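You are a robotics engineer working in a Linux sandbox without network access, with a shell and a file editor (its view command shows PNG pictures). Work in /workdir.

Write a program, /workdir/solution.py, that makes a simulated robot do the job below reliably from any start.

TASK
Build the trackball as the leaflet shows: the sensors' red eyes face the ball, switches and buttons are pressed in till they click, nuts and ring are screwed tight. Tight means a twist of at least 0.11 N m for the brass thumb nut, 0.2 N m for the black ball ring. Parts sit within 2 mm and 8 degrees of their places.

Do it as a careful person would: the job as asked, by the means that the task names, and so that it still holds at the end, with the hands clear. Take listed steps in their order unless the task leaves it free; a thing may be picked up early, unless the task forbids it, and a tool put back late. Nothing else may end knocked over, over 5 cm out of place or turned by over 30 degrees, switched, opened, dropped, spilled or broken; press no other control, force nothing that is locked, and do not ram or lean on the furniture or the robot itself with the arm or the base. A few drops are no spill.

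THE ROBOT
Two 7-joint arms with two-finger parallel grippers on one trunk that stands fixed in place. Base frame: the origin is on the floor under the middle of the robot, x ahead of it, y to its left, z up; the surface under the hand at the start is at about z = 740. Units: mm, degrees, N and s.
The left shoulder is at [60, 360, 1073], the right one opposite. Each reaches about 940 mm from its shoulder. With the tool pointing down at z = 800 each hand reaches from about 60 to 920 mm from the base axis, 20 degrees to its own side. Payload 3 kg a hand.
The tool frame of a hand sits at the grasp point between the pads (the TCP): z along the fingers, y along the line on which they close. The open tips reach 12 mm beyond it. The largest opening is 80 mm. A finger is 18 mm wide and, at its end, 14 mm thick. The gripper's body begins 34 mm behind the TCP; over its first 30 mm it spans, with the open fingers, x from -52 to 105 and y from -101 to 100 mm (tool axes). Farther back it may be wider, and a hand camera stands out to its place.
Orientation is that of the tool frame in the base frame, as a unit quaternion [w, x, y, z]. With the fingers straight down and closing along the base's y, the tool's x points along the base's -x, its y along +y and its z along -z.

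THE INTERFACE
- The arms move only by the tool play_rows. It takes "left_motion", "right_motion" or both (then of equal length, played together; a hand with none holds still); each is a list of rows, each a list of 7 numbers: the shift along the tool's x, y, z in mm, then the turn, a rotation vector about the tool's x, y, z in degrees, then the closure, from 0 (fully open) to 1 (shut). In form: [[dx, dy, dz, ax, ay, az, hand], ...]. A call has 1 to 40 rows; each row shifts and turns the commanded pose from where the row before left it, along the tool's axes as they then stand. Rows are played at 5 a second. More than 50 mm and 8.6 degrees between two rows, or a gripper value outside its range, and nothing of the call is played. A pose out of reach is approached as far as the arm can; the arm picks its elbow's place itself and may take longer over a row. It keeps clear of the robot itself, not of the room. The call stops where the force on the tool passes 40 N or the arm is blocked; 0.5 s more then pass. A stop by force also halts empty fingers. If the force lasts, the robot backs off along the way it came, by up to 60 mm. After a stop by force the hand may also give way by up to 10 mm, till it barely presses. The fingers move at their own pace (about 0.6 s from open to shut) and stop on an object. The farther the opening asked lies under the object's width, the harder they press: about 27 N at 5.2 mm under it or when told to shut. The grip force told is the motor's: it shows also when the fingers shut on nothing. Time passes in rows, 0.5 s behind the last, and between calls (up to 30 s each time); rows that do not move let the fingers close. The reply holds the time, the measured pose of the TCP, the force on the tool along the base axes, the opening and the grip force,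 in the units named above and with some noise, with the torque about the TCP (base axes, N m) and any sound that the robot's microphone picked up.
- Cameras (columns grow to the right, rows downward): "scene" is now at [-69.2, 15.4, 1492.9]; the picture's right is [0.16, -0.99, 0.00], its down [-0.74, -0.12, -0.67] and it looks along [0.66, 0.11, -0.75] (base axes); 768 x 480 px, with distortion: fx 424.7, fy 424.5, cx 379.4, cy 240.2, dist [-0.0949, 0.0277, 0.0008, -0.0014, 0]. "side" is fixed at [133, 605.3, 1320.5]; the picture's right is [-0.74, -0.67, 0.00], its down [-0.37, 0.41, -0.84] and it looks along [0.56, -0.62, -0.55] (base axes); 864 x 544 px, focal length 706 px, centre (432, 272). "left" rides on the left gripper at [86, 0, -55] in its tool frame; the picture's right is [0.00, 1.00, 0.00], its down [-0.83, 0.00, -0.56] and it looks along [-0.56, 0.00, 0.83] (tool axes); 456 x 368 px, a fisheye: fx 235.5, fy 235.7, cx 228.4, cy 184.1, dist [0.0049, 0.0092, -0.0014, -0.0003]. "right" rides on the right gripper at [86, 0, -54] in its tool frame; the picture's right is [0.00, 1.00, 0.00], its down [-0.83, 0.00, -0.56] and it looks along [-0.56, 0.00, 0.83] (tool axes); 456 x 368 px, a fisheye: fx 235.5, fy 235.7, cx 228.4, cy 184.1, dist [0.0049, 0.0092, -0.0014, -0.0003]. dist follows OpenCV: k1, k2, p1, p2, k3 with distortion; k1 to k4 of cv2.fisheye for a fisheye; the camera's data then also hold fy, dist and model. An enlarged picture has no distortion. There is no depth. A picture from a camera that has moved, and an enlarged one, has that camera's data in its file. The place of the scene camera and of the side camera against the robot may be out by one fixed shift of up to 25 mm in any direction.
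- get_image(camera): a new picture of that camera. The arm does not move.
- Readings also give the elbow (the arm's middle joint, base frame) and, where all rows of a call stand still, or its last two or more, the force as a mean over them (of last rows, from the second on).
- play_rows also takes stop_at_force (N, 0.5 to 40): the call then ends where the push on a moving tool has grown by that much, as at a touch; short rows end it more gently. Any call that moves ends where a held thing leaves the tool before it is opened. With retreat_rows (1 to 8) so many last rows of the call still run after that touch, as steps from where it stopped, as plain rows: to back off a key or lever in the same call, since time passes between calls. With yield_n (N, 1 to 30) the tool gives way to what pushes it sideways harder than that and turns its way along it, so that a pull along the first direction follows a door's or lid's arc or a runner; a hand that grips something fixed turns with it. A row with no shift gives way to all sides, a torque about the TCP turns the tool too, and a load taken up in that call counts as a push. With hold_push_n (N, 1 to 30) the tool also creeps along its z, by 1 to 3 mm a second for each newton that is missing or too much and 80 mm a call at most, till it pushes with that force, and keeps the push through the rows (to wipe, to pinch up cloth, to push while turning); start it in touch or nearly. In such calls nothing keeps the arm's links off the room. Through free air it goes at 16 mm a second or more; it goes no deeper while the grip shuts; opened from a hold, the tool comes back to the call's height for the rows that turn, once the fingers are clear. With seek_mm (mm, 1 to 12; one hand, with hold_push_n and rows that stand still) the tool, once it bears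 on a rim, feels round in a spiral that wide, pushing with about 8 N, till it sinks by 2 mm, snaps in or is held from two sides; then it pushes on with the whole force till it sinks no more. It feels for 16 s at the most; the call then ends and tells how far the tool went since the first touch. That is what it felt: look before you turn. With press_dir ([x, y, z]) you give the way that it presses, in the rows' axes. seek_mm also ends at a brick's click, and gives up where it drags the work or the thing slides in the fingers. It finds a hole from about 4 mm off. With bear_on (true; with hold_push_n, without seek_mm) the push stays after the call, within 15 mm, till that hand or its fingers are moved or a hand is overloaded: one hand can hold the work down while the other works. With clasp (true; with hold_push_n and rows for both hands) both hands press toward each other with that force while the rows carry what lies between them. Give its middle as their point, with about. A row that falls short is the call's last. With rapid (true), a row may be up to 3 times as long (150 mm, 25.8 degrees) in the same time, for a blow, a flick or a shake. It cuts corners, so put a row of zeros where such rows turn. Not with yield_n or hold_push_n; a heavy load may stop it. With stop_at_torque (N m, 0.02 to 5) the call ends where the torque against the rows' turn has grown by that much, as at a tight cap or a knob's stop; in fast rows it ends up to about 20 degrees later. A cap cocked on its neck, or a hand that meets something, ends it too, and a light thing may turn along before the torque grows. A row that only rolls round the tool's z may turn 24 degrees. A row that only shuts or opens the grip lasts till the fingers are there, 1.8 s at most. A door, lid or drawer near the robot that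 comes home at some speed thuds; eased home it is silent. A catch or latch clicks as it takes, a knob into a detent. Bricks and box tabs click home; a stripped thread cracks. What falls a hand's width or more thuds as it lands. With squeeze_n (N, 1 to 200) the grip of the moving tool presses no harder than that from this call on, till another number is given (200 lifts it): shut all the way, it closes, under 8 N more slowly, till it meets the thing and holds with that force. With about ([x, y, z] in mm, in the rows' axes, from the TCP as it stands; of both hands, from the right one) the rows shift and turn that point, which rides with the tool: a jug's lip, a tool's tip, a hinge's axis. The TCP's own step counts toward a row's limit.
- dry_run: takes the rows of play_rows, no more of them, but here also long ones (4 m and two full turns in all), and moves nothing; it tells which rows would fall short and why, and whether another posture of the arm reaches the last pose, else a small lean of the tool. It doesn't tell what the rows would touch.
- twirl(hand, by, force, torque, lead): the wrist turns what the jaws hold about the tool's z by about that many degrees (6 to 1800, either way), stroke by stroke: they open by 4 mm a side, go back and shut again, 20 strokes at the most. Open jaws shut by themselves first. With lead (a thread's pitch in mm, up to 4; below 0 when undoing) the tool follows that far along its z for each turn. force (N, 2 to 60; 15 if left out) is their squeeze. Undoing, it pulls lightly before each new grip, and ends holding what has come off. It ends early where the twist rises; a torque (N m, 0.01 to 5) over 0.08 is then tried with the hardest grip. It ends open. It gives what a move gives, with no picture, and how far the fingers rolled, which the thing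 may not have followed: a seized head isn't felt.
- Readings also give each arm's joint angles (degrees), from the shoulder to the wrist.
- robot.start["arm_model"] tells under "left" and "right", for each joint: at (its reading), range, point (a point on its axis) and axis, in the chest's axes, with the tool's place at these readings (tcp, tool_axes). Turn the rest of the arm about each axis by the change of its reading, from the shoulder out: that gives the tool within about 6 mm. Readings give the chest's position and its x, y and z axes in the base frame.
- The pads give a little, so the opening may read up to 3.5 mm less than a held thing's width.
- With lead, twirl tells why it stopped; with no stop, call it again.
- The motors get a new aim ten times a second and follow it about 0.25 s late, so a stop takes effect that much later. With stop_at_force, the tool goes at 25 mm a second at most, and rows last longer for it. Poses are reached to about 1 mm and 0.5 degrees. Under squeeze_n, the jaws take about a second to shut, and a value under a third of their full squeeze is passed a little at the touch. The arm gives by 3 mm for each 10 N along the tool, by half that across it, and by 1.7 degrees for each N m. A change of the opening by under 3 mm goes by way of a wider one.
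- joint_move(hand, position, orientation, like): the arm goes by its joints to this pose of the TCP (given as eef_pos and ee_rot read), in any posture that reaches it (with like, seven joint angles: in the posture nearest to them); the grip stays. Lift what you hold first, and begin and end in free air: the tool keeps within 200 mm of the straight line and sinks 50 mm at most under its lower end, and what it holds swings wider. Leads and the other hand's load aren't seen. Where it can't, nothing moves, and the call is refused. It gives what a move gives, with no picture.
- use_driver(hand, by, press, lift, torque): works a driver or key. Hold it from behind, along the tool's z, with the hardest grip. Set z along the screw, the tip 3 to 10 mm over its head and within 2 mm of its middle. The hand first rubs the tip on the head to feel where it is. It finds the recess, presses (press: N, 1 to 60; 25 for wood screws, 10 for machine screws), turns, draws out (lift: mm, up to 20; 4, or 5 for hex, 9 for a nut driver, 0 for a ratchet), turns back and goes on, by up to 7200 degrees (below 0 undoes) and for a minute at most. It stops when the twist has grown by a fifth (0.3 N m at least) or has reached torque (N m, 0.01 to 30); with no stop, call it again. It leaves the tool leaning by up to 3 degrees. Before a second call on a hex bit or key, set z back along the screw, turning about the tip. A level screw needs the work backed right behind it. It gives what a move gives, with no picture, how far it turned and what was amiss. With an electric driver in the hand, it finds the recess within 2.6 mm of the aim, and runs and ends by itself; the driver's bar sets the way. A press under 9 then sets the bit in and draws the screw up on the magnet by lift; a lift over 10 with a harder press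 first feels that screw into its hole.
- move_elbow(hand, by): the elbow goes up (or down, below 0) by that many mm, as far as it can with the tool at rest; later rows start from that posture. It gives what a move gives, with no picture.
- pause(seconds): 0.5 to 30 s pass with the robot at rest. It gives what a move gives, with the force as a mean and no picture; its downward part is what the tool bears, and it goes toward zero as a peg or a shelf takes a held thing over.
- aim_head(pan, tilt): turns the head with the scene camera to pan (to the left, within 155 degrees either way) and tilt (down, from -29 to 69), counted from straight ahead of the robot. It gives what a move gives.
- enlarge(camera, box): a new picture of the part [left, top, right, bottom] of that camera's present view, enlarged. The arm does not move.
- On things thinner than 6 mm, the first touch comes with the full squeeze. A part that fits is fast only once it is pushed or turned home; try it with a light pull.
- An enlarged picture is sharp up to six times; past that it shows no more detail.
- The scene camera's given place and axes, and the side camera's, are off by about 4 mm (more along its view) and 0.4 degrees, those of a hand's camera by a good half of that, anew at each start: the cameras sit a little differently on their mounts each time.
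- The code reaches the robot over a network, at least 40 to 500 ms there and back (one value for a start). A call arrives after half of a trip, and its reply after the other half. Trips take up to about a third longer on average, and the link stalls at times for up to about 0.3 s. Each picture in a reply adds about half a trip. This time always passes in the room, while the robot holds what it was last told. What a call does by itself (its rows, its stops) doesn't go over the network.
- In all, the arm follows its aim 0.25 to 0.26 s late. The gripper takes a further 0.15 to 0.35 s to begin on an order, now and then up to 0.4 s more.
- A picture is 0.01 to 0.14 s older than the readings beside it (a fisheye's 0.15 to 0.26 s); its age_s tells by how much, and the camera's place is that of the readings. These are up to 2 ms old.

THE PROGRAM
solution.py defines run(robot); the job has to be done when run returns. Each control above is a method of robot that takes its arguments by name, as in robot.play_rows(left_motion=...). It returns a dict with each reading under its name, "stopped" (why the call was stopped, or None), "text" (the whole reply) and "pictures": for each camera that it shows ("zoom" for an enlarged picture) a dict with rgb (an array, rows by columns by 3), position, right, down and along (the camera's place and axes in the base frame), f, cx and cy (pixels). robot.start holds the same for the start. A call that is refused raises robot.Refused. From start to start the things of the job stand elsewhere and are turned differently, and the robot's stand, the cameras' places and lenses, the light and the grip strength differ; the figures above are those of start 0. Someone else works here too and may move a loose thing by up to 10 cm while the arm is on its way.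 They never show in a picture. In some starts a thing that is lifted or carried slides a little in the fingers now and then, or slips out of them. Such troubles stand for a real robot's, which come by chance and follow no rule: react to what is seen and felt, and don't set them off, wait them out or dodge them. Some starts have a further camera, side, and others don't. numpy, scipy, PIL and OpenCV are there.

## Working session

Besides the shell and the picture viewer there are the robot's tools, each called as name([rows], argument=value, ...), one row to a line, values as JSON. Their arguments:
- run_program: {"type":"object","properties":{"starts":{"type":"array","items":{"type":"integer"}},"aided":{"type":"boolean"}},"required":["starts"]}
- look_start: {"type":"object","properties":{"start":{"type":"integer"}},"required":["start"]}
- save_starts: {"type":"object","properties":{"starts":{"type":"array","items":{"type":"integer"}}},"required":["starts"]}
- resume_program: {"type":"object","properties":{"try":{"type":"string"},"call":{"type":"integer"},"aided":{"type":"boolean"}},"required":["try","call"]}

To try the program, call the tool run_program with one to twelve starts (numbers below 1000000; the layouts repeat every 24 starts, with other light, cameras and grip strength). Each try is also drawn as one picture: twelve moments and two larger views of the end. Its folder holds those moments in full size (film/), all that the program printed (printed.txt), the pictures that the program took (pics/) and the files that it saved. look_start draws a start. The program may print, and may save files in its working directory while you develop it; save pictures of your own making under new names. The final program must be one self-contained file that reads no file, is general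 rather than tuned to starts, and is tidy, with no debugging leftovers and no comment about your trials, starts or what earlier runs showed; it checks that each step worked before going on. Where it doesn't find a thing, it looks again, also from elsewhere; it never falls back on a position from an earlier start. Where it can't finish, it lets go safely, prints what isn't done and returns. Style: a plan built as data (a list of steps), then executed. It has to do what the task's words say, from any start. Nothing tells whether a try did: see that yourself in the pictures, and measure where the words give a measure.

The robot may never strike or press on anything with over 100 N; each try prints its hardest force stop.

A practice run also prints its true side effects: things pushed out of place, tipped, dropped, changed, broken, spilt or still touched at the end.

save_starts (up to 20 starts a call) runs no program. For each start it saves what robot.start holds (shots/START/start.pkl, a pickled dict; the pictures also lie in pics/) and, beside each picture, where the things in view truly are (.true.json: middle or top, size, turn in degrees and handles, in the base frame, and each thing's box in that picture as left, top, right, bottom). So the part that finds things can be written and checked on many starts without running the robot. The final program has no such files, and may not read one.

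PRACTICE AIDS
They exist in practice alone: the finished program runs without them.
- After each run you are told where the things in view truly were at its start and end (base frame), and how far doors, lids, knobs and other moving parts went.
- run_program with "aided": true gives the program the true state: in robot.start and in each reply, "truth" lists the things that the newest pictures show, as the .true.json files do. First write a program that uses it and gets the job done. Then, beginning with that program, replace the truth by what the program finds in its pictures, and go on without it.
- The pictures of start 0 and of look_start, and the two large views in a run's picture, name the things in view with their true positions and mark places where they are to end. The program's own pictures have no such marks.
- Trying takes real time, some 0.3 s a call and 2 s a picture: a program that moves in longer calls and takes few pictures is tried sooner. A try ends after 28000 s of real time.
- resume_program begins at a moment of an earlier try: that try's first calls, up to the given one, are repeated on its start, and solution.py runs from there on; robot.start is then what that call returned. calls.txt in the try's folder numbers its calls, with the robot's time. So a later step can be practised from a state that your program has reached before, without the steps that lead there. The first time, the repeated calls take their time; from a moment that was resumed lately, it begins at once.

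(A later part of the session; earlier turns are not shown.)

```bash
cd /workdir/dev/src; cat e_bench.py f_planner.py
```

```text
# ---------------------------------------------------------------- where things are

class Relief:
    """The height of everything on the table, on a grid of 1 mm."""
    CORNER, SIZE = np.array([150, -750]), np.array([1000, 1500])

    def __init__(self, shapes, clutter=0):
        self.heights = np.full(self.SIZE, TABLE_HEIGHT, np.float32)
        self.clutter, self.widened = clutter, {}
        for shape in shapes:
            for points, planes in shape.solids():
                corners = self.cells(points)
                low, high = corners.min(0), corners.max(0) + 1
                inside = np.zeros(high - low, np.uint8)
                cv2.fillConvexPoly(inside, cv2.convexHull((corners - low)[:, ::-1].astype(np.int32)), 1)
                x, y = np.nonzero(inside) + (low + self.CORNER)[:, None]
                top = np.full(len(x), points[:, 2].max())
                for a, b, c, d in planes[planes[:, 2] > 0.2]:
                    top = np.minimum(top, -(a * x + b * y + d) / c)
                cells = tuple((x, y) - self.CORNER[:, None])
                self.heights[cells] = np.maximum(self.heights[cells], top)

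    def cells(self, points):
        return np.round(points[..., :2] - self.CORNER).astype(int).clip(0, self.SIZE - 1)

    def under(self, points, margin=0):
        """The greatest height within a margin of each point. Wide margins also take in the clutter."""
        if margin not in self.widened:
            heights = np.maximum(self.heights, self.clutter) if margin >= 10 else self.heights
            form = cv2.MORPH_ELLIPSE if margin < 7 else cv2.MORPH_RECT
            self.widened[margin] = cv2.dilate(heights, cv2.getStructuringElement(form, (2 * margin + 1,) * 2))
        cells = self.cells(points)
        return self.widened[margin][cells[..., 0], cells[..., 1]]

    def room(self, poses, points, margin):
        """For each pose, how far the points that ride with it stay above the relief."""
        points = moved(np.asarray(poses), points)
        return (points[..., 2] - self.under(points, margin)).min(-1)


@dataclass(eq=False)
class Thing:
    """A loose part, or what may be one. Till it is measured from near by, only its place is known."""
    kind: Kind
    pose: np.ndarray
    score: float = 1
    measured: bool = False

    @property
    def place(self):
        return self.pose[:3, 3]

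    def shape(self):
        if self.measured or not self.kind.colour:
            return self.kind.shape.at(self.pose)
        return Shape([(lathe((self.kind.radius + 2, -10), (self.kind.radius + 2, self.kind.radius)) + self.place,
                       "unseen")])


class Bench:
    """The board, the chassis with the parts fitted so far, the loose parts and the clutter round them."""
    MAT_COLOUR = np.array([122, 160, 146], np.float32)
    PLATE = TABLE_HEIGHT + MAT_THICKNESS + PLATE_HEIGHT

    def __init__(self):
        self.board = self.chassis = None
        self.seated = {}     # for each step whose part is in place, its pose on the chassis
        self.loose = []
        self.doubted = []    # places where a close look found nothing
        self.clutter = np.zeros(Relief.SIZE, np.float32)

    def assembly(self, without=None):
        return CHASSIS.plus([step.kind.shape.at(pose) for step, pose in self.seated.items() if step is not without])

    def shapes(self, without=None):
        """All that stands on the table but one thing, or but the part of one step."""
        return ([BOARD.at(self.board), self.assembly(without).at(self.chassis)]
                + [thing.shape() for thing in self.loose if thing is not without])

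    def relief(self, without=None):
        return Relief(self.shapes(without), self.clutter)

    def scenery(self, thing):
        """What is known well enough to count as hiding parts of a thing."""
        return [HOLDERS.plus([RIMS]).at(self.board), self.assembly().at(self.chassis),
                *(other.shape() for other in self.neighbours(thing) if other.measured)]

    def neighbours(self, thing):
        gap = lambda other: norm(other.place - thing.place) - other.kind.radius - thing.kind.radius
        return sorted((other for other in self.loose if other is not thing and gap(other) < 25), key=gap)

    def seat(self, step):
        return self.chassis @ step.seat

    def on_chassis(self, point):
        return all(abs(inv(self.chassis) @ (*point, 1))[:2] < (79, 51))

    def fits(self, step, pose, high=0):
        """Whether a part in this pose sits in a step's seat, or up to so high above it."""
        seat = step.kind.nearest(self.seat(step), pose)
        off = (pose - seat)[:3, 3]
        return norm(off - Z * np.clip(off[2], 0, high)) < 1.9 and norm(rotation_vector(inv(seat) @ pose)) < 6.5

    def unseat(self, step):
        """Counts a part as loose again and as lying about its seat."""
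        del self.seated[step]
        self.loose.append(Thing(step.kind, self.seat(step), 0.6))

    def missing(self, kind):
        return kind.count - sum(step.kind is kind for step in self.seated)

    def level_chassis(self):
        return shift(*self.chassis[:2, 3], self.PLATE) @ turn(Z, heading(self.chassis[:3, 0]))

    def take_stock(self, mosaics):
        """Finds everything anew in the mosaics of a survey. Tells whether board and chassis were seen."""
        views = [view for view, _ in mosaics]
        if not (self.find_board(views) and self.find_chassis(views)):
            return False
        ground, earlier, self.loose = Relief([BOARD.at(self.board), self.assembly().at(self.chassis)]), self.loose, []
        colours = [self.colours(view, valid) for view, valid in mosaics]
        self.find_clutter(views, colours, ground)
        for kind in KINDS:
            if self.missing(kind):
                guesses = self.spots(kind, views, colours, ground) if kind.colour else self.outlines(kind, views, ground)
                self.keep_best(kind, [*guesses, *(Thing(kind, thing.pose, min(thing.score, 0.55))
                                                  for thing in earlier if thing.kind is kind)])
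        return True

    def find_board(self, views):
        if self.board is None:
            centres = grid((720, 100, TABLE_HEIGHT + MAT_THICKNESS), (250, 400, 0), 4)
            pose = next(search(views, HOLDERS, [turn(Z, a) for a in range(-45, 46, 3)], centres, 4, overhead=True))[0]
            fit = refine(views, BOARD, pose, (10, 10, 0.1, 0.02, 0.02, 3), (8, 6, 4, 2, 1.5))
            self.board = fit.pose if fit.quality > 0.3 else None
        return self.board is not None

    def adjust_board(self, views, thing):
        """Corrects the board's place where close views show its holders."""
        fit = refine(views, HOLDERS, self.board, (1.5, 1.5, 0.01, 0.01, 0.01, 0.05), (3, 2, 1, 0.6), [thing.shape()])
        if fit.quality > 0.55 and fit.matched > 60:
            self.board = fit.pose

    def find_chassis(self, views):
        shape = self.assembly()
        fit_from = lambda pose: refine(views, shape, pose, (10, 10, 0.1, 0.02, 0.02, 3), (8, 6, 4, 2, 1.5))
        fits = [] if self.chassis is None else [fit_from(self.level_chassis())]
        if not fits or fits[0].quality < 0.5:
            centres = moved(self.board, grid((-60, -118, PLATE_HEIGHT), (200, 250, 0), 4))
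            fits += map(fit_from, next(search(views, shape, spins(5), centres, 4, overhead=True))[:3])
        best = max(fits, key=lambda fit: fit.quality)
        if best.quality > 0.35:
            self.chassis = best.pose
        return best.quality > 0.35

    def colours(self, view, valid):
        """Hue, saturation and value, balanced on the mat; black where a loose part can't be seen."""
        mat = valid & view.silhouette([MAT.at(self.board)]) & ~view.silhouette(
            [LEAFLET.at(self.board), CHASSIS.at(self.chassis)])
        rgb = view.rgb * self.MAT_COLOUR / np.median(view.rgb[mat if mat.any() else valid], axis=0)
        fitted = [step.kind.shape.at(self.chassis @ pose) for step, pose in self.seated.items() if step.kind.colour]
        rgb[~valid | view.silhouette([LEAFLET.at(self.board)]) | view.silhouette(fitted, 3)] = 0
        return cv2.cvtColor(rgb, cv2.COLOR_RGB2HSV)

    def spots(self, kind, views, colours, ground):
        """Guesses at parts of a coloured kind."""
        low, high, palest, darkest = kind.colour
        found = [BALL.shape.at(thing.pose) for thing in self.loose if thing.kind is BALL and kind is NUT]
        size = kind.radius * (1 if kind is BALL else 0.9)
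        for view, hsv in zip(views, colours):
            hue, saturation, value = np.moveaxis(hsv, 2, 0)
            mask = ((hue - low) % 360 < high - low) & (saturation > palest) & (value > darkest)
            mask = cv2.morphologyEx(mask.astype(np.uint8), cv2.MORPH_CLOSE, np.ones((7, 7))) > 0
            for pixel, score in zip(*blobs(mask & ~view.silhouette(found, 6), 1.2 * size)):
                place = view.at_height(pixel[None], TABLE_HEIGHT + 3 + size)[0]
                place = view.at_height(pixel[None], min(ground.under(place), self.PLATE + 26) + 0.8 * size)[0]
                slant = np.cos(np.radians(angle(view.origin - place, Z)))
                yield Thing(kind, shift(*place), score * slant * (0.5 if self.clutter[tuple(ground.cells(place))] else 1))

    def outlines(self, kind, views, ground):
        """Guesses at parts without a clear colour: in their racks, else wherever their outline shows."""
        scenery = [BOARD.at(self.board)]
        step = max(2, kind.radius / 25)

        def guess(view, pose):
            fit = refine([view], kind.shape, pose, (5, 5, 1, 2, 2, 5), (2 * step, 1.5 * step, step, 1), scenery, spacing=3)
            return Thing(kind, fit.pose, fit.quality)

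        racked = [max((guess(view, self.board @ rack) for view in views), key=lambda thing: thing.score)
                  for rack in RACKS.get(kind.name, [])]
        racked = [thing for thing in racked if thing.score > 0.45]
        yield from racked
        if len(racked) < self.missing(kind):
            centres = grid((630, 0, 0), (300, 600, 0), step)
            centres[:, 2] = ground.under(centres) - moved(kind.attitudes[0], kind.shape.points)[:, 2].min()
            free = (centres[:, 2] < self.PLATE + 40) & (self.clutter[tuple(ground.cells(centres).T)] == 0)
            known = [LEAFLET.at(self.board), *(thing.kind.shape.at(thing.pose) for thing in racked + self.loose
                                               if thing.score > 0.6 or thing in racked),
                     *(kind.shape.at(self.seat(other)) for other in self.seated if other.kind is kind)]
            for view in views:
                near = centres[free & view.shows(view.project(centres))]
                near = near[~view.silhouette(known, 5)[tuple(view.project(near).astype(int).T[::-1])]]
                for poses in islice(search([view], kind.shape, kind.attitudes, near, step, True), int(250 / kind.radius)):
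                    yield from (guess(view, pose) for pose in poses[:2])

    def keep_best(self, kind, guesses):
        """Keeps as many guesses, well apart, as there are parts of the kind still to be fitted."""
        kept = []
        for thing in guesses:
            thing.score -= 0.3 * sum(other is kind and norm(thing.place - place) < 15 for other, place in self.doubted)
        for thing in sorted(guesses, key=lambda thing: -thing.score):
            if all(norm((thing.place - other.place)[:2]) > max(13, kind.radius) for other in kept):
                kept.append(thing)
        self.loose += kept[:self.missing(kind)]

    def find_clutter(self, views, colours, ground):
        """Large dark or coloured things beside the board count as heaps to keep away from."""
        for view, hsv in zip(views, colours):
            _, saturation, value = np.moveaxis(hsv, 2, 0)
            odd = ((value < 105) | (saturation > 0.3)) & ~view.silhouette([MAT.at(self.board)], 5)
            heaps = cv2.morphologyEx(odd.astype(np.uint8), cv2.MORPH_OPEN, np.ones((47, 47))) * (value > 0)
            heaps = cv2.morphologyEx(heaps, cv2.MORPH_OPEN, np.ones((11, 11)))
            pixels = np.argwhere(cv2.morphologyEx(heaps, cv2.MORPH_CLOSE, np.ones((121, 121))))
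            if len(pixels):
                cells = ground.cells(view.at_height(pixels[:, ::-1], TABLE_HEIGHT + 20))
                self.clutter[cells[:, 0], cells[:, 1]] = TABLE_HEIGHT + 70


# ---------------------------------------------------------------- choosing grips and paths

BODY_POINTS = HAND_BODY.skin(8)


@lru_cache(maxsize=None)
def finger_points(opening, inner=None):
    return gripper(opening, inner).skin(2.5)


def raised(pose, level):
    return shift(z=max(level - pose[2, 3], 0)) @ pose


@dataclass
class Grasp:
    hand: Hand
    pose: np.ndarray
    width: float
    opening: float
    direct: bool    # whether the part can go straight to its seat in it
    cost: float


class Planner:
    def __init__(self, bench, hands):
        self.bench, self.hands = bench, hands

    def route(self, hand, goal):
        """Waypoints to a goal: up, across as low as is safe, and down."""
        level = hand.aim[2, 3]
        if self.bench.chassis is not None:
            points = [BODY_POINTS, *(finger_points(round(width)) for width in (hand.width, hand.opening))]
            if hand.load:
                points.append(moved(hand.hold, hand.load.kind.shape.skin(6)))
            across = np.array([hand.aim, *hand.path(hand.aim, goal, 12)])
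            level = max(across[:, 2, 3] - self.bench.relief().room(across, np.vstack(points), 10)) + 10
        return [raised(hand.aim, level), raised(goal, level), goal]

    def viewpoint(self, hand, point, height, bearing, subject=None):
        """A free pose from which the camera sees a point, as nearly as may be from a bearing."""
        relief, back = self.bench.relief(subject), unit(np.cross(point - hand.shoulder, Z))
        poses = np.array([shift(*point) @ turn(back, lean) @ spin @ shift(z=height) @ DOWN
                          for lean in (-16, -8, 0, 8, 16, 24, 32, 40) for spin in spins(10)])
        sights = (poses @ hand.mount)[:, :3, 3] - point
        lines = point + np.linspace(0.12, 0.6, 12)[:, None, None] * sights
        cost = (angle(sights, (turn(Z, bearing) @ turn(Y, 32))[:3, 2]) + 1.2 * tool_tilt(poses)
                + 2 * (relief.under(lines) - lines[..., 2]).max(0).clip(0, 15))
        room = np.minimum(relief.room(poses, BODY_POINTS, 10), relief.room(poses, finger_points(60), 10))
        usable = hand.reaches(poses) & (room > 5)
        if not usable.any():
            raise Setback("no place to look from is free and within reach")
        return poses[usable][cost[usable].argmin()]

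    def seating(self, hand, step, hold, width):
        """The best tool pose for bringing a held part to its seat, or None."""
        chassis, relief = self.bench.level_chassis(), self.bench.relief(step)
        poses = np.array([step.kind.nearest(chassis @ step.seat, chassis @ spin @ DOWN @ hold) @ inv(hold)
                          for spin in spins(15)])
        poses[:, 2, 3] += step.short
        fingers = finger_points(round(width + step.slack), round(width))
        usable = (hand.reaches(poses) & (tool_tilt(poses) < 20) & (relief.room(poses, BODY_POINTS, 5) > 3)
                  & (relief.room(poses, fingers, 0) > -1.5))
        cost = sum(-relief.room(poses, fingers, margin).clip(max=1) for margin in (0, 2, 4))
        cost += 0.01 * abs(hand.winding(poses) - (hand.WINDING if step.thread else hand.winding(hand.aim)))
        return poses[usable][cost[usable].argmin()] if usable.any() else None

    def grasps(self, thing, step=None):
        """The ways to pick a thing up, the best first: to fit it at once, else to set it down better than it lies."""
        relief, found = self.bench.relief(thing), []
        for grip in thing.kind.grips:
            for flip in spins(180):
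                straight = inv(grip.pose @ flip @ shift(z=-grip.depth))
                direct = [hand for hand in self.hands
                          if step and grip.fitting and self.seating(hand, step, straight, grip.width) is not None]
                for lean in range(-grip.lean, grip.lean + 1, 6):
                    found += self.leaning_grasps(thing, relief, grip, flip, lean, [] if lean else direct)
        return sorted(found, key=lambda grasp: grasp.cost)

    def leaning_grasps(self, thing, relief, grip, flip, lean, direct):
        """For each hand the best grasp with this grip and lean, if there is one."""
        kind, depth = thing.kind, 3 if lean else grip.depth
        grips = thing.pose @ np.array(spins(15) if kind.is_round else kind.same) @ grip.pose @ flip @ turn(Y, lean)
        grips = grips[(tool_tilt(grips) < 53) & (abs(grips[:, 2, 1]) < (0.3 if lean else 0.6))]
        if not len(grips):
            return
        poses = grips @ shift(z=-depth)
        body = relief.room(poses, BODY_POINTS, 4) - 3.5
        cost = grip.cost + 0.3 * tool_tilt(poses) - 0.3 * (relief.room(poses, BODY_POINTS, 14) - 8).clip(-40, 0)
        options = []
        for slack, charge in ((16, 0), (10, 5), (6, 15)):
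            opening = min(round(grip.width + slack), 80)
            fingers = finger_points(opening, round(grip.width) - 1)
            rise = -np.minimum(body, relief.room(poses, fingers, 1) - 0.9).clip(max=0)
            tight = sum(6 * (relief.room(poses, fingers, margin) + rise < 0) for margin in (2, 4, 6))
            options += [(total, shift(z=up) @ pose, up, opening)
                        for total, pose, up in zip(cost + charge + tight + 2 * rise, poses, rise) if up < 10]
        for hand in self.hands:
            for total, pose, up, opening in sorted(options, key=lambda option: option[0] + self.effort(hand, option[1])):
                x, _, z = (0, 0, depth) - up * pose[2, :3]
                if hand.reaches(pose) and abs(x) < 7.2 and z < 9.6 and abs(x) + z < 15.5:
                    fits = hand in direct and up < 1.2
                    detour = 0 if fits else self.detour(thing, inv(pose) @ thing.pose, grip.width)
                    yield Grasp(hand, pose, grip.width, opening, fits, total + self.effort(hand, pose) + detour)
                    break

    @staticmethod
    def effort(hand, pose):
        return 0.02 * abs(hand.winding(pose) - hand.winding(hand.aim)) + 0.01 * norm((pose - hand.aim)[:3, 3])

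    def detour(self, thing, hold, width):
        """What it costs to set a thing down on the way, by how far from upright it is left."""
        rest = self.rest(thing.kind, hold, width)
        if rest is None:
            return 1000
        tilt = thing.kind.tilt(rest @ hold)
        return 100 + 0.3 * tool_tilt(rest) + (3 * tilt if tilt < 20 else 100 + tilt)

    @staticmethod
    def rest(kind, hold, width):
        """The tool pose that sets a held part down on the origin, as upright as the hand's bulk allows, or None."""
        fingers = gripper(width + 12).points
        for up in kind.rests:
            if kind.is_round and up is Y:
                up = unit(-hold[2, :3] * (1, 1, 0) + 1e-6 * Y)
            pointing = (DOWN @ hold)[:3, :3] @ up
            for left in (0, 4, 8, 12):
                pose = turn(unit(np.cross(pointing, Z)), max(angle(pointing, Z) - left, 0)) @ DOWN
                pose = shift(*-(pose @ hold)[:2, 3], -moved(pose @ hold, kind.shape.points)[:, 2].min()) @ pose
                if (tool_tilt(pose) < 53 and moved(pose, fingers)[:, 2].min() > 0.6
                        and moved(pose, HAND_BODY.points)[:, 2].min() > 3.5):
                    return pose
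        return None

    def places(self, hand):
        """Tool poses that set the load down on a free, flat spot that both hands reach, the best first."""
        kind, relief = hand.load.kind, self.bench.relief()
        rest = self.rest(kind, hand.hold, hand.width)
        if rest is None:
            return []
        spots = moved(self.bench.board, grid((-150, -118, 0), (175, 250, 0), 25))
        spots[:, 2] = relief.under(spots)
        for other in self.hands:
            spots = spots[(norm((spots - other.shoulder)[:, :2], axis=1) < 775) & (abs(spots[:, 1]) < 190)]
        crowding = sum((relief.under(spots, int(kind.radius + margin)) - spots[:, 2]).clip(0, 25) for margin in (20, 45))
        charge = crowding + 0.04 * norm(spots - hand.aim[:3, 3], axis=1)
        best = [i for i in np.argsort(charge) if spots[i, 2] < TABLE_HEIGHT + MAT_THICKNESS + 1][:20]
        poses = np.array([shift(*spots[i]) @ spin @ rest for i in best for spin in spins(15)])
        cost = np.repeat(charge[best], 24) + [self.effort(hand, pose) for pose in poses]
        outward = np.sum((poses[:, :2, 3] - hand.shoulder[:2]) * poses[:, :2, 2], 1) / 25
        cost += outward.clip(0) - 0.3 * (relief.room(poses, BODY_POINTS, 14) - 3).clip(-40, 0)
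        footprint, ground = moved(poses @ hand.hold, kind.shape.points), np.repeat(spots[best, 2], 24)[:, None]
        flat = (relief.under(footprint, 6) < ground + 0.5).all(1) & (relief.under(footprint) > ground - 0.5).all(1)
        usable = (flat & hand.reaches(poses) & (relief.room(poses, BODY_POINTS, 6) > 3)
                  & (relief.room(poses, finger_points(round(hand.width + 12)), 4) > 0))
        return list(poses[usable][np.argsort(cost[usable])])
```

```bash
cd /workdir/dev/src; cat g_assembler.py
```

```text
# ---------------------------------------------------------------- doing the steps

@dataclass(frozen=True)
class Thread:
    strokes: int      # at the most
    depth: float      # how far beyond the TCP the part's middle lies when it is home
    rate: float       # degrees a row while running down
    squeeze: float
    snug: float       # the twist that marks the seat
    tight: float      # the twist that has to be felt at the end
    beyond: float     # degrees tried after that, in which the fingers may slip
    limit: float      # the twist that ends those
    push: float
    lift: float       # how high the fingers rise to go back


@dataclass(frozen=True, eq=False)
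class Step:
    name: str
    action: str
    kind: Kind = None
    seat: np.ndarray = None    # the part's pose on the chassis
    entry: float = 0           # how far above that it can first touch
    short: float = 0           # how far above that it is let go, or begins to be screwed
    proud: float = 1.7         # how much higher still it may stop without having caught on a rim
    slack: float = 6           # how much the fingers open to let go
    clicks: bool = False
    thread: Thread = None


class Assembler:
    STANCES = [(640, 230, 1100), (540, 170, 1060), (660, 330, 1040)]
    TRIES = 6

    def __init__(self, robot):
        self.hands = [Hand(robot, side) for side in ("left", "right")]
        self.bench = Bench()
        self.planner = Planner(self.bench, self.hands)
        self.done, self.setbacks = set(), Counter()

    def carry_out(self, plan):
        """Does the first step that isn't done till none is left or one keeps failing. Returns those not done."""
        unsettled = False
        while True:
            step = next((step for step in plan if step not in self.done), None)
            if step is None or self.setbacks[step] >= self.TRIES:
                break
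            try:
                if unsettled:
                    self.recover(step)
                    unsettled = False
                getattr(self, step.action)(step)
                self.done.add(step)
            except Setback as setback:
                print(f"{step.name}: {setback}")
                self.setbacks[step] += 1
                unsettled = True
        self.withdraw()
        return [step for step in plan if step not in self.done]

    def recover(self, step):
        for hand in self.hands:
            self.free(hand)
        if self.bench.chassis is not None:
            self.survey(step)

    def free(self, hand):
        """Empties a hand, setting down what it carries, and takes it off the work."""
        if hand.load and hand.width > 3:
            hand.lift(30)
            self.put_down(hand)
        elif hand.aim[2, 3] < self.bench.PLATE + 80:
            hand.let_go(4 * (hand.opening == 0))
            hand.lift(50)
        hand.load = None

    def withdraw(self):
        for hand in self.hands:
            try:
                self.free(hand)
                self.park(hand)
            except Setback as setback:
                print(f"clearing the {hand.side} hand: {setback}")

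    # Getting about and looking

    def drive(self, hand, goal):
        hand.raise_elbow()
        hand.go(*self.planner.route(hand, goal), rest=2)
        hand.raise_elbow()

    def park(self, hand):
        place = shift(440, 400 * hand.sign, 960) @ DOWN
        if norm((hand.aim - place)[:3, 3]) > 10:
            self.drive(hand, place)

    def make_room(self, hand):
        for other in self.hands:
            if other is not hand:
                self.park(other)

    def travel(self, hand, goal):
        self.make_room(hand)
        self.drive(hand, goal)

    def can_get_to(self, hand, goal):
        self.make_room(hand)
        return hand.can_follow(self.planner.route(hand, goal))

    def survey(self, step):
        """Looks over the whole table with both hands, from another stance each time that a step is tried."""
        x, y, z = self.STANCES[max(self.setbacks[step] - 1, 0) % len(self.STANCES)]
        for hand in sorted(self.hands, key=lambda hand: hand.aim[1, 3] * hand.sign):
            hand.opening = 70
            self.drive(hand, shift(x, y * hand.sign, z) @ turn(Y, 12) @ DOWN)
        mosaics = []
        for hand in self.hands:
            if not hand.calibrated:
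                hand.calibrate()
            if not hand.calibrated:
                raise Setback(f"the {hand.side} camera does not see its fingers clearly")
            camera = (hand.pose @ hand.mount)[:3, 3]
            drop = camera[2] - TABLE_HEIGHT
            sights = [drop * np.array([ahead, aside, -1]) for ahead in (-0.15, 0.55) for aside in (0.37, -0.37)]
            mosaics.append(mosaic([hand.look(camera + sight, 0.46 * norm(sight)) for sight in sights]))
        if not self.bench.take_stock(mosaics):
            raise Setback("the board and the chassis are not both to be seen")

    def nearest_hand(self, point):
        """The hand on that side; in the middle, the one that is at work."""
        return min(self.hands, key=lambda hand: max(norm((point - hand.shoulder)[:2]), 740)
                   + 0.05 * norm(point - hand.aim[:3, 3]))

    def views(self, point, radius, subject):
        """Yields ever more close views of a point, each from another side."""
        hand, views = self.nearest_hand(point), []
        back = heading(hand.shoulder - point)
        first = 1 if hand.winding(hand.aim) > 45 * hand.sign else -1
        hand.opening = 60
        for side in (55 * first, -55 * first, 0):
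            self.travel(hand, self.planner.viewpoint(hand, point, max(85, 1.3 * radius), back + side, subject))
            views.append(hand.look(point, radius))
            yield views

    def locate(self, thing):
        """Measures a loose thing from near by. Tells whether it is there."""
        bench, kind = self.bench, thing.kind
        for views in self.views(thing.place, kind.radius + 22, thing):
            if len(views) > 1:
                fit = recognise(views, kind, thing.place, 13, bench.scenery(thing))
                if fit.quality > (0.78 if len(views) == 2 else 0.62):
                    thing.pose, thing.measured = kind.squared(fit.pose), True
                    bench.adjust_board(views, thing)
                    return True
                if fit.quality < 0.35:
                    break
        bench.doubted.append((kind, thing.place))
        bench.loose.remove(thing)
        return False

    def sight_chassis(self, views, rough, scenery=(), without=None):
        """Measures where the chassis is now; it slides at a light touch."""
        doubt, reaches = ((4, 4, 0.5, 0.2, 0.2, 3), (6, 4, 2, 1, 0.6, 0.6)) if rough else (
            (0.8, 0.8, 0.5, 0.15, 0.15, 0.5), (1.5, 1, 0.6, 0.6))
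        fit = refine(views, self.bench.assembly(without), self.bench.level_chassis(), doubt, reaches, scenery)
        if fit.quality > 0.45 and fit.matched > 40:
            self.bench.chassis = fit.pose
        elif rough:
            raise Setback("the chassis is not where it was")

    def sight_load(self, hand):
        """Measures how the load sits in the fingers, where it may have slid or swung. Tells whether it was seen."""
        kind, tool = hand.load.kind, hand.pose
        if hand.width < 3:
            raise Setback(f"the {kind.name} is no longer in the fingers")
        view = hand.look((tool @ hand.hold)[:3, 3], kind.radius + 15)

        def fit_from(slide, swung, reaches):
            pose = shift(z=-slide) @ tool @ about(6 * Z, turn(Y, swung)) @ hand.hold
            return refine([view], kind.shape, pose, (0.5, 0.3, 0.8, 0.8, 2.5, 1), reaches, (), tool[:3, :3], spacing=5)

        best = fit_from(0, 0, (1, 0.6, 0.6))
        if best.quality < 0.75:
            other = max((fit_from(slide, swung, (2, 1.5, 1, 0.6, 0.6)) for slide in (0, 2, 4, 7, 10)
                         for swung in (0, 10, -10, 22, -22)), key=lambda fit: fit.quality)
            best = other if other.quality > best.quality + 0.15 else best
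        if best.quality > 0.45:
            hand.hold = inv(tool) @ best.pose
        return best.quality > 0.45

    # Handling loose parts

    def find(self, step):
        """A loose part for a step, measured. One that lies on the chassis comes first."""
        seat = self.bench.seat(step)[:3, 3]
        things = [thing for thing in self.bench.loose if thing.kind is step.kind]
        if not things:
            raise Setback(f"no loose {step.kind.name} is to be seen")
        thing = min(things, key=lambda thing: norm(thing.place - seat) + 300 * (thing.score < 0.55)
                    - 500 * self.bench.on_chassis(thing.place))
        if not self.locate(thing):
            raise Setback(f"a close look shows no {step.kind.name} at {thing.place.round()}")
        return thing

    def choose_grasp(self, thing, step=None):
        """The best way to pick a thing up, or None. Its neighbours are measured first if they are in the way."""
        grasps = self.planner.grasps(thing, step)
        if not grasps or grasps[0].cost > 25:
            unsure = [other for other in self.bench.neighbours(thing) if not other.measured]
            for other in unsure:
                self.locate(other)
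            grasps = self.planner.grasps(thing, step) if unsure else grasps
        for grasp in grasps[:25]:
            if grasp.cost < 1000 and self.can_get_to(grasp.hand, grasp.pose):
                return grasp
        return None

    def pick(self, thing, grasp):
        """Takes a thing in the fingers. Tells whether it can be seen there."""
        hand, kind = grasp.hand, thing.kind
        hand.opening = grasp.opening
        self.travel(hand, shift(z=32) @ grasp.pose)
        fit = refine([hand.look(thing.place, kind.radius + 15)], kind.shape, thing.pose, (1.5, 1.5, 0.2, 0.5, 0.5, 2),
                     (3, 2, 1, 0.6), self.bench.scenery(thing))
        if fit.quality < 0.45 or norm(fit.pose[:3, 3] - thing.place) > 3:
            raise Setback(f"the {kind.name} is no longer where it was")
        goal = shift(*fit.pose[:3, 3] - thing.place) @ grasp.pose
        hand.go(shift(z=18) @ goal)
        hand.move(goal, step=2, stop_at_force=6)
        if hand.pose[2, 3] > goal[2, 3] + 3:
            raise Setback(f"the hand met something {hand.pose[2, 3] - goal[2, 3]:.0f} mm above the {kind.name}")
        hand.set_fingers(0)
        if hand.width < 3 or (grasp.direct and abs(hand.width + 1 - grasp.width) > 3):
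            raise Setback(f"the fingers shut to {hand.width:.1f} mm on the {kind.name}")
        hold = inv(hand.pose) @ fit.pose
        hold[1, 3] = (inv(grasp.pose) @ thing.pose)[1, 3]
        if self.bench.on_chassis(thing.place):
            stop = hand.move(shift(z=8) @ hand.aim, step=1.5, stop_at_force=3.5)
            if stop and hand.width > 3:
                raise Setback(f"the {kind.name} sticks on the chassis")
        self.bench.loose.remove(thing)
        hand.load, hand.hold = thing, hold
        hand.lift(35, rest=2)
        return self.sight_load(hand)

    def put_down(self, hand):
        thing = hand.load
        place = next((pose for pose in self.planner.places(hand)[:25] if self.can_get_to(hand, pose)),
                     thing.pose @ inv(hand.hold))
        self.travel(hand, shift(z=14) @ place)
        hand.move(shift(z=-2) @ place, step=2, stop_at_force=4)
        thing.pose, thing.measured = hand.pose @ hand.hold, False
        self.bench.loose.append(thing)
        hand.let_go(12)
        hand.lift(45)

    def fetch(self, step):
        """Returns a hand that holds the step's part fit to go in, or None if the part lies in its seat already.

        A part that lies badly is turned by setting it down and taking it again; one that is hemmed in is freed first.
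        """
        for _ in range(6):
            thing = self.find(step)
            if self.bench.fits(step, thing.pose, step.short if step.thread or step.clicks else 0):
                self.bench.loose.remove(thing)
                return None
            grasp = self.choose_grasp(thing, step)
            for neighbour in self.bench.neighbours(thing):
                if grasp is None:
                    thing, grasp = neighbour, self.choose_grasp(neighbour)
            if grasp is None:
                raise Setback(f"there is no room to grip the {step.kind.name}")
            hand = grasp.hand
            if self.pick(thing, grasp) and grasp.direct and self.planner.seating(
                    hand, step, hand.hold, hand.width) is not None:
                return hand
            self.put_down(hand)
        raise Setback(f"the {step.kind.name} can't be brought into a grip that fits")

    # Fitting

    def fit(self, step):
        """Brings a part to its seat, makes it fast and looks that it sits well."""
        hand = None
        if step not in self.bench.seated:
            hand = self.fetch(step)
            if hand:
                self.insert(hand, step)
            self.bench.seated[step] = step.seat
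        if step.thread:
            hand = self.screw(hand or self.come_over(step), step)
        if hand:
            hand.let_go(step.slack)
            hand.lift(50, rest=2)
        if step.clicks and not (hand and hand.clicked):
            hand = self.press(hand or self.come_over(step), step)
        self.confirm(step, hand)

    def tool_at_seat(self, hand, step):
        part = step.kind.nearest(self.bench.seat(step), hand.pose @ hand.hold)
        return part @ inv(hand.hold)

    def line_up(self, hand, step, rough):
        """Sees the held part and the chassis in one picture. Returns the tool pose that puts the part in its seat."""
        if not self.sight_load(hand) and rough:
            raise Setback(f"the {step.kind.name} has shifted in the fingers")
        view = hand.look(self.bench.seat(step)[:3, 3], 80 if rough else 60)
        self.sight_chassis([view], rough, [step.kind.shape.at(hand.pose @ hand.hold)])
        goal = self.tool_at_seat(hand, step)
        if tool_tilt(goal) > 22:
            raise Setback(f"the {step.kind.name} has swung in the fingers")
        return goal

    def insert(self, hand, step):
        """Lowers the load into its seat. The chassis is first sighted past the bulk of the load."""
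        seating = self.planner.seating(hand, step, hand.hold, hand.width)
        self.travel(hand, shift(z=step.entry + 34) @ seating @ shift(y=2.5 * hand.hold[1, 3]))
        goal, hand.clicked = self.line_up(hand, step, rough=True), False
        hand.go(shift(z=hand.aim[2, 3] - goal[2, 3]) @ goal)
        gap = lambda: hand.pose[2, 3] - goal[2, 3] - step.short
        for spiral in (2, 3, 3.5):
            hand.move(shift(z=step.entry + 5) @ goal, step=5, rest=2, stop_at_force=6)
            goal = self.line_up(hand, step, rough=False)
            hand.move(shift(z=step.entry + 2) @ goal, shift(z=step.short - 1.5) @ goal, step=2, stop_at_force=5)
            if gap() > step.proud and hand.width > 3:
                hand.move(hand.aim, rest=4, hold_push_n=8, seek_mm=spiral)
            if hand.width < 3:
                raise Setback(f"the {step.kind.name} is no longer in the fingers")
            if gap() < step.proud + 0.5:
                break
            print(f"{step.name}: it stopped {gap():.1f} mm short of its seat")
            hand.move(shift(z=step.entry + 3 - step.short - gap()) @ hand.aim, step=3)
        else:
            raise Setback(f"the {step.kind.name} does not go in")
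        if step.clicks and not hand.clicked:
            hand.move(shift(z=-7) @ hand.aim, step=1.5, stop_at_force=12)
        self.bench.chassis = shift(*(hand.pose - goal)[:2, 3]) @ self.bench.chassis
        hand.load = hand.hold = None

    def come_over(self, step):
        """Brings an empty hand over a part that is in its seat."""
        point = self.bench.seat(step)[:3, 3]
        hand = self.nearest_hand(point)
        for grip in step.kind.grips:
            pose = self.planner.seating(hand, step, inv(grip.pose @ shift(z=-grip.depth)), grip.width)
            if grip.fitting and pose is not None:
                hand.opening, hand.clicked = grip.width + step.slack, False
                self.travel(hand, shift(z=50) @ pose)
                self.sight_chassis([hand.look(point, 75)], rough=True)
                return hand
        raise Setback(f"the {step.kind.name} can't be reached in its seat")

    def press(self, hand, step):
        """Presses a part in with the tips of the shut fingers till it clicks, or shows that it is home."""
        top = self.bench.seat(step)[:3, 3] + (step.kind.shape.points[:, 2].max() + 12) * Z
        touching = shift(*top) @ turn(Z, tool_yaw(hand.aim)) @ DOWN
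        hand.set_fingers(0)
        hand.go(shift(z=12) @ touching)
        for force in (10, 22):
            if not hand.clicked:
                hand.move(shift(z=-10) @ touching, step=2, stop_at_force=force)
        gap = hand.pose[2, 3] - top[2]
        hand.lift(50, rest=2)
        if not hand.clicked and gap > 0.8:
            self.bench.unseat(step)
            raise Setback(f"no click, and the {step.kind.name} stands {gap:.1f} mm high")
        return hand

    def take_hold(self, hand, step):
        """Opens the fingers and winds the wrist back for a new stroke on a part that is on its thread."""
        thread, opening = step.thread, step.kind.grips[0].width + step.slack
        hand.set_fingers(opening)
        if thread.lift:
            hand.lift(thread.lift, rest=2)
            self.sight_chassis([hand.look(self.bench.seat(step)[:3, 3], 75)], rough=True)
        place = (*self.bench.seat(step)[:2, 3], self.bench.PLATE + step.seat[2, 3] + thread.depth)
        yaws = hand.middle_yaw(shift(*place)) + np.arange(hand.WINDING, 0, -5)
        poses = np.array([shift(*place) @ turn(Z, yaw) @ DOWN for yaw in yaws])
        goal = poses[np.argmax(self.bench.relief(step).room(poses, finger_points(round(opening)), 2).clip(max=0))]
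        hand.roll(hand.winding(hand.aim) - hand.winding(goal))
        if hand.move(raised(goal, hand.aim[2, 3]), goal, step=5, stop_at_force=8) and hand.pose[2, 3] > place[2] + 2:
            raise Setback(f"the fingers met something above the {step.kind.name}")

    def stroke(self, hand, step, degrees, rate, squeeze, push, torque):
        """Grips a part and turns it, as far as the wrist allows at most. Tells whether the twist rose by the torque."""
        hand.set_fingers(0, squeeze)
        if abs(hand.width + 1 - step.kind.grips[0].width) > 3:
            self.bench.unseat(step)
            raise Setback(f"the fingers shut to {hand.width:.1f} mm on the {step.kind.name}")
        degrees = min(degrees, hand.winding(hand.aim) + hand.WINDING)
        stop = hand.roll(degrees, rate, stop_at_torque=torque, hold_push_n=push)
        if stop and "torque" not in stop:
            raise Setback(f"the turning was stopped: {stop}")
        return bool(stop)

    def screw(self, hand, step):
        """Runs a part down its thread and, with a fresh grip so that the whole twist is felt, tightens it."""
        thread = step.thread
        for _ in range(thread.strokes):
            if hand.opening > 0 or hand.winding(hand.aim) < 0:
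                self.take_hold(hand, step)
            if self.stroke(hand, step, 360, thread.rate, thread.squeeze, 4, thread.snug):
                self.take_hold(hand, step)
                if self.stroke(hand, step, 50, 3, 200, thread.push, thread.tight):
                    self.stroke(hand, step, thread.beyond, 3, 200, thread.push, thread.limit)
                    return hand
        self.bench.unseat(step)
        raise Setback(f"the twist on the {step.kind.name} does not reach {thread.tight} N m")

    def sits_well(self, step, views):
        bench = self.bench
        fit = refine(views, step.kind.shape, bench.seat(step), (1.5, 1.5, 1.5, 3, 3, 3), (3, 2, 1, 0.6, 0.6),
                     [bench.assembly(step).at(bench.chassis)], spacing=5)
        return fit.quality > 0.55 and bench.fits(step, fit.pose)

    def confirm(self, step, hand):
        """Looks at a fitted part from where the hand is and, in doubt, from other sides."""
        point, radius = self.bench.seat(step)[:3, 3], step.kind.radius + 40
        looks = self.views(point, radius, step)
        for views in chain([[hand.look(point, radius)]] if hand else [], looks):
            self.sight_chassis(views, rough=True)
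            if self.sits_well(step, views):
                return
        self.bench.unseat(step)
        self.done.discard(step)
        raise Setback(f"the {step.kind.name} does not sit in its place")

    def inspect(self, _):
        """Looks over the parts that are in view and takes up again the steps whose part is out of place."""
        covered = any(step.kind is COVER for step in self.bench.seated)
        doubtful = [step for step in self.bench.seated if not covered or step.seat[2, 3] > 20]
        for views in self.views(self.bench.chassis[:3, 3] + 15 * Z, 90, None):
            self.sight_chassis(views[-1:], rough=True)
            doubtful = [step for step in doubtful if not self.sits_well(step, views[-1:])]
            if not doubtful:
                return
        for step in doubtful:
            self.confirm(step, None)
```

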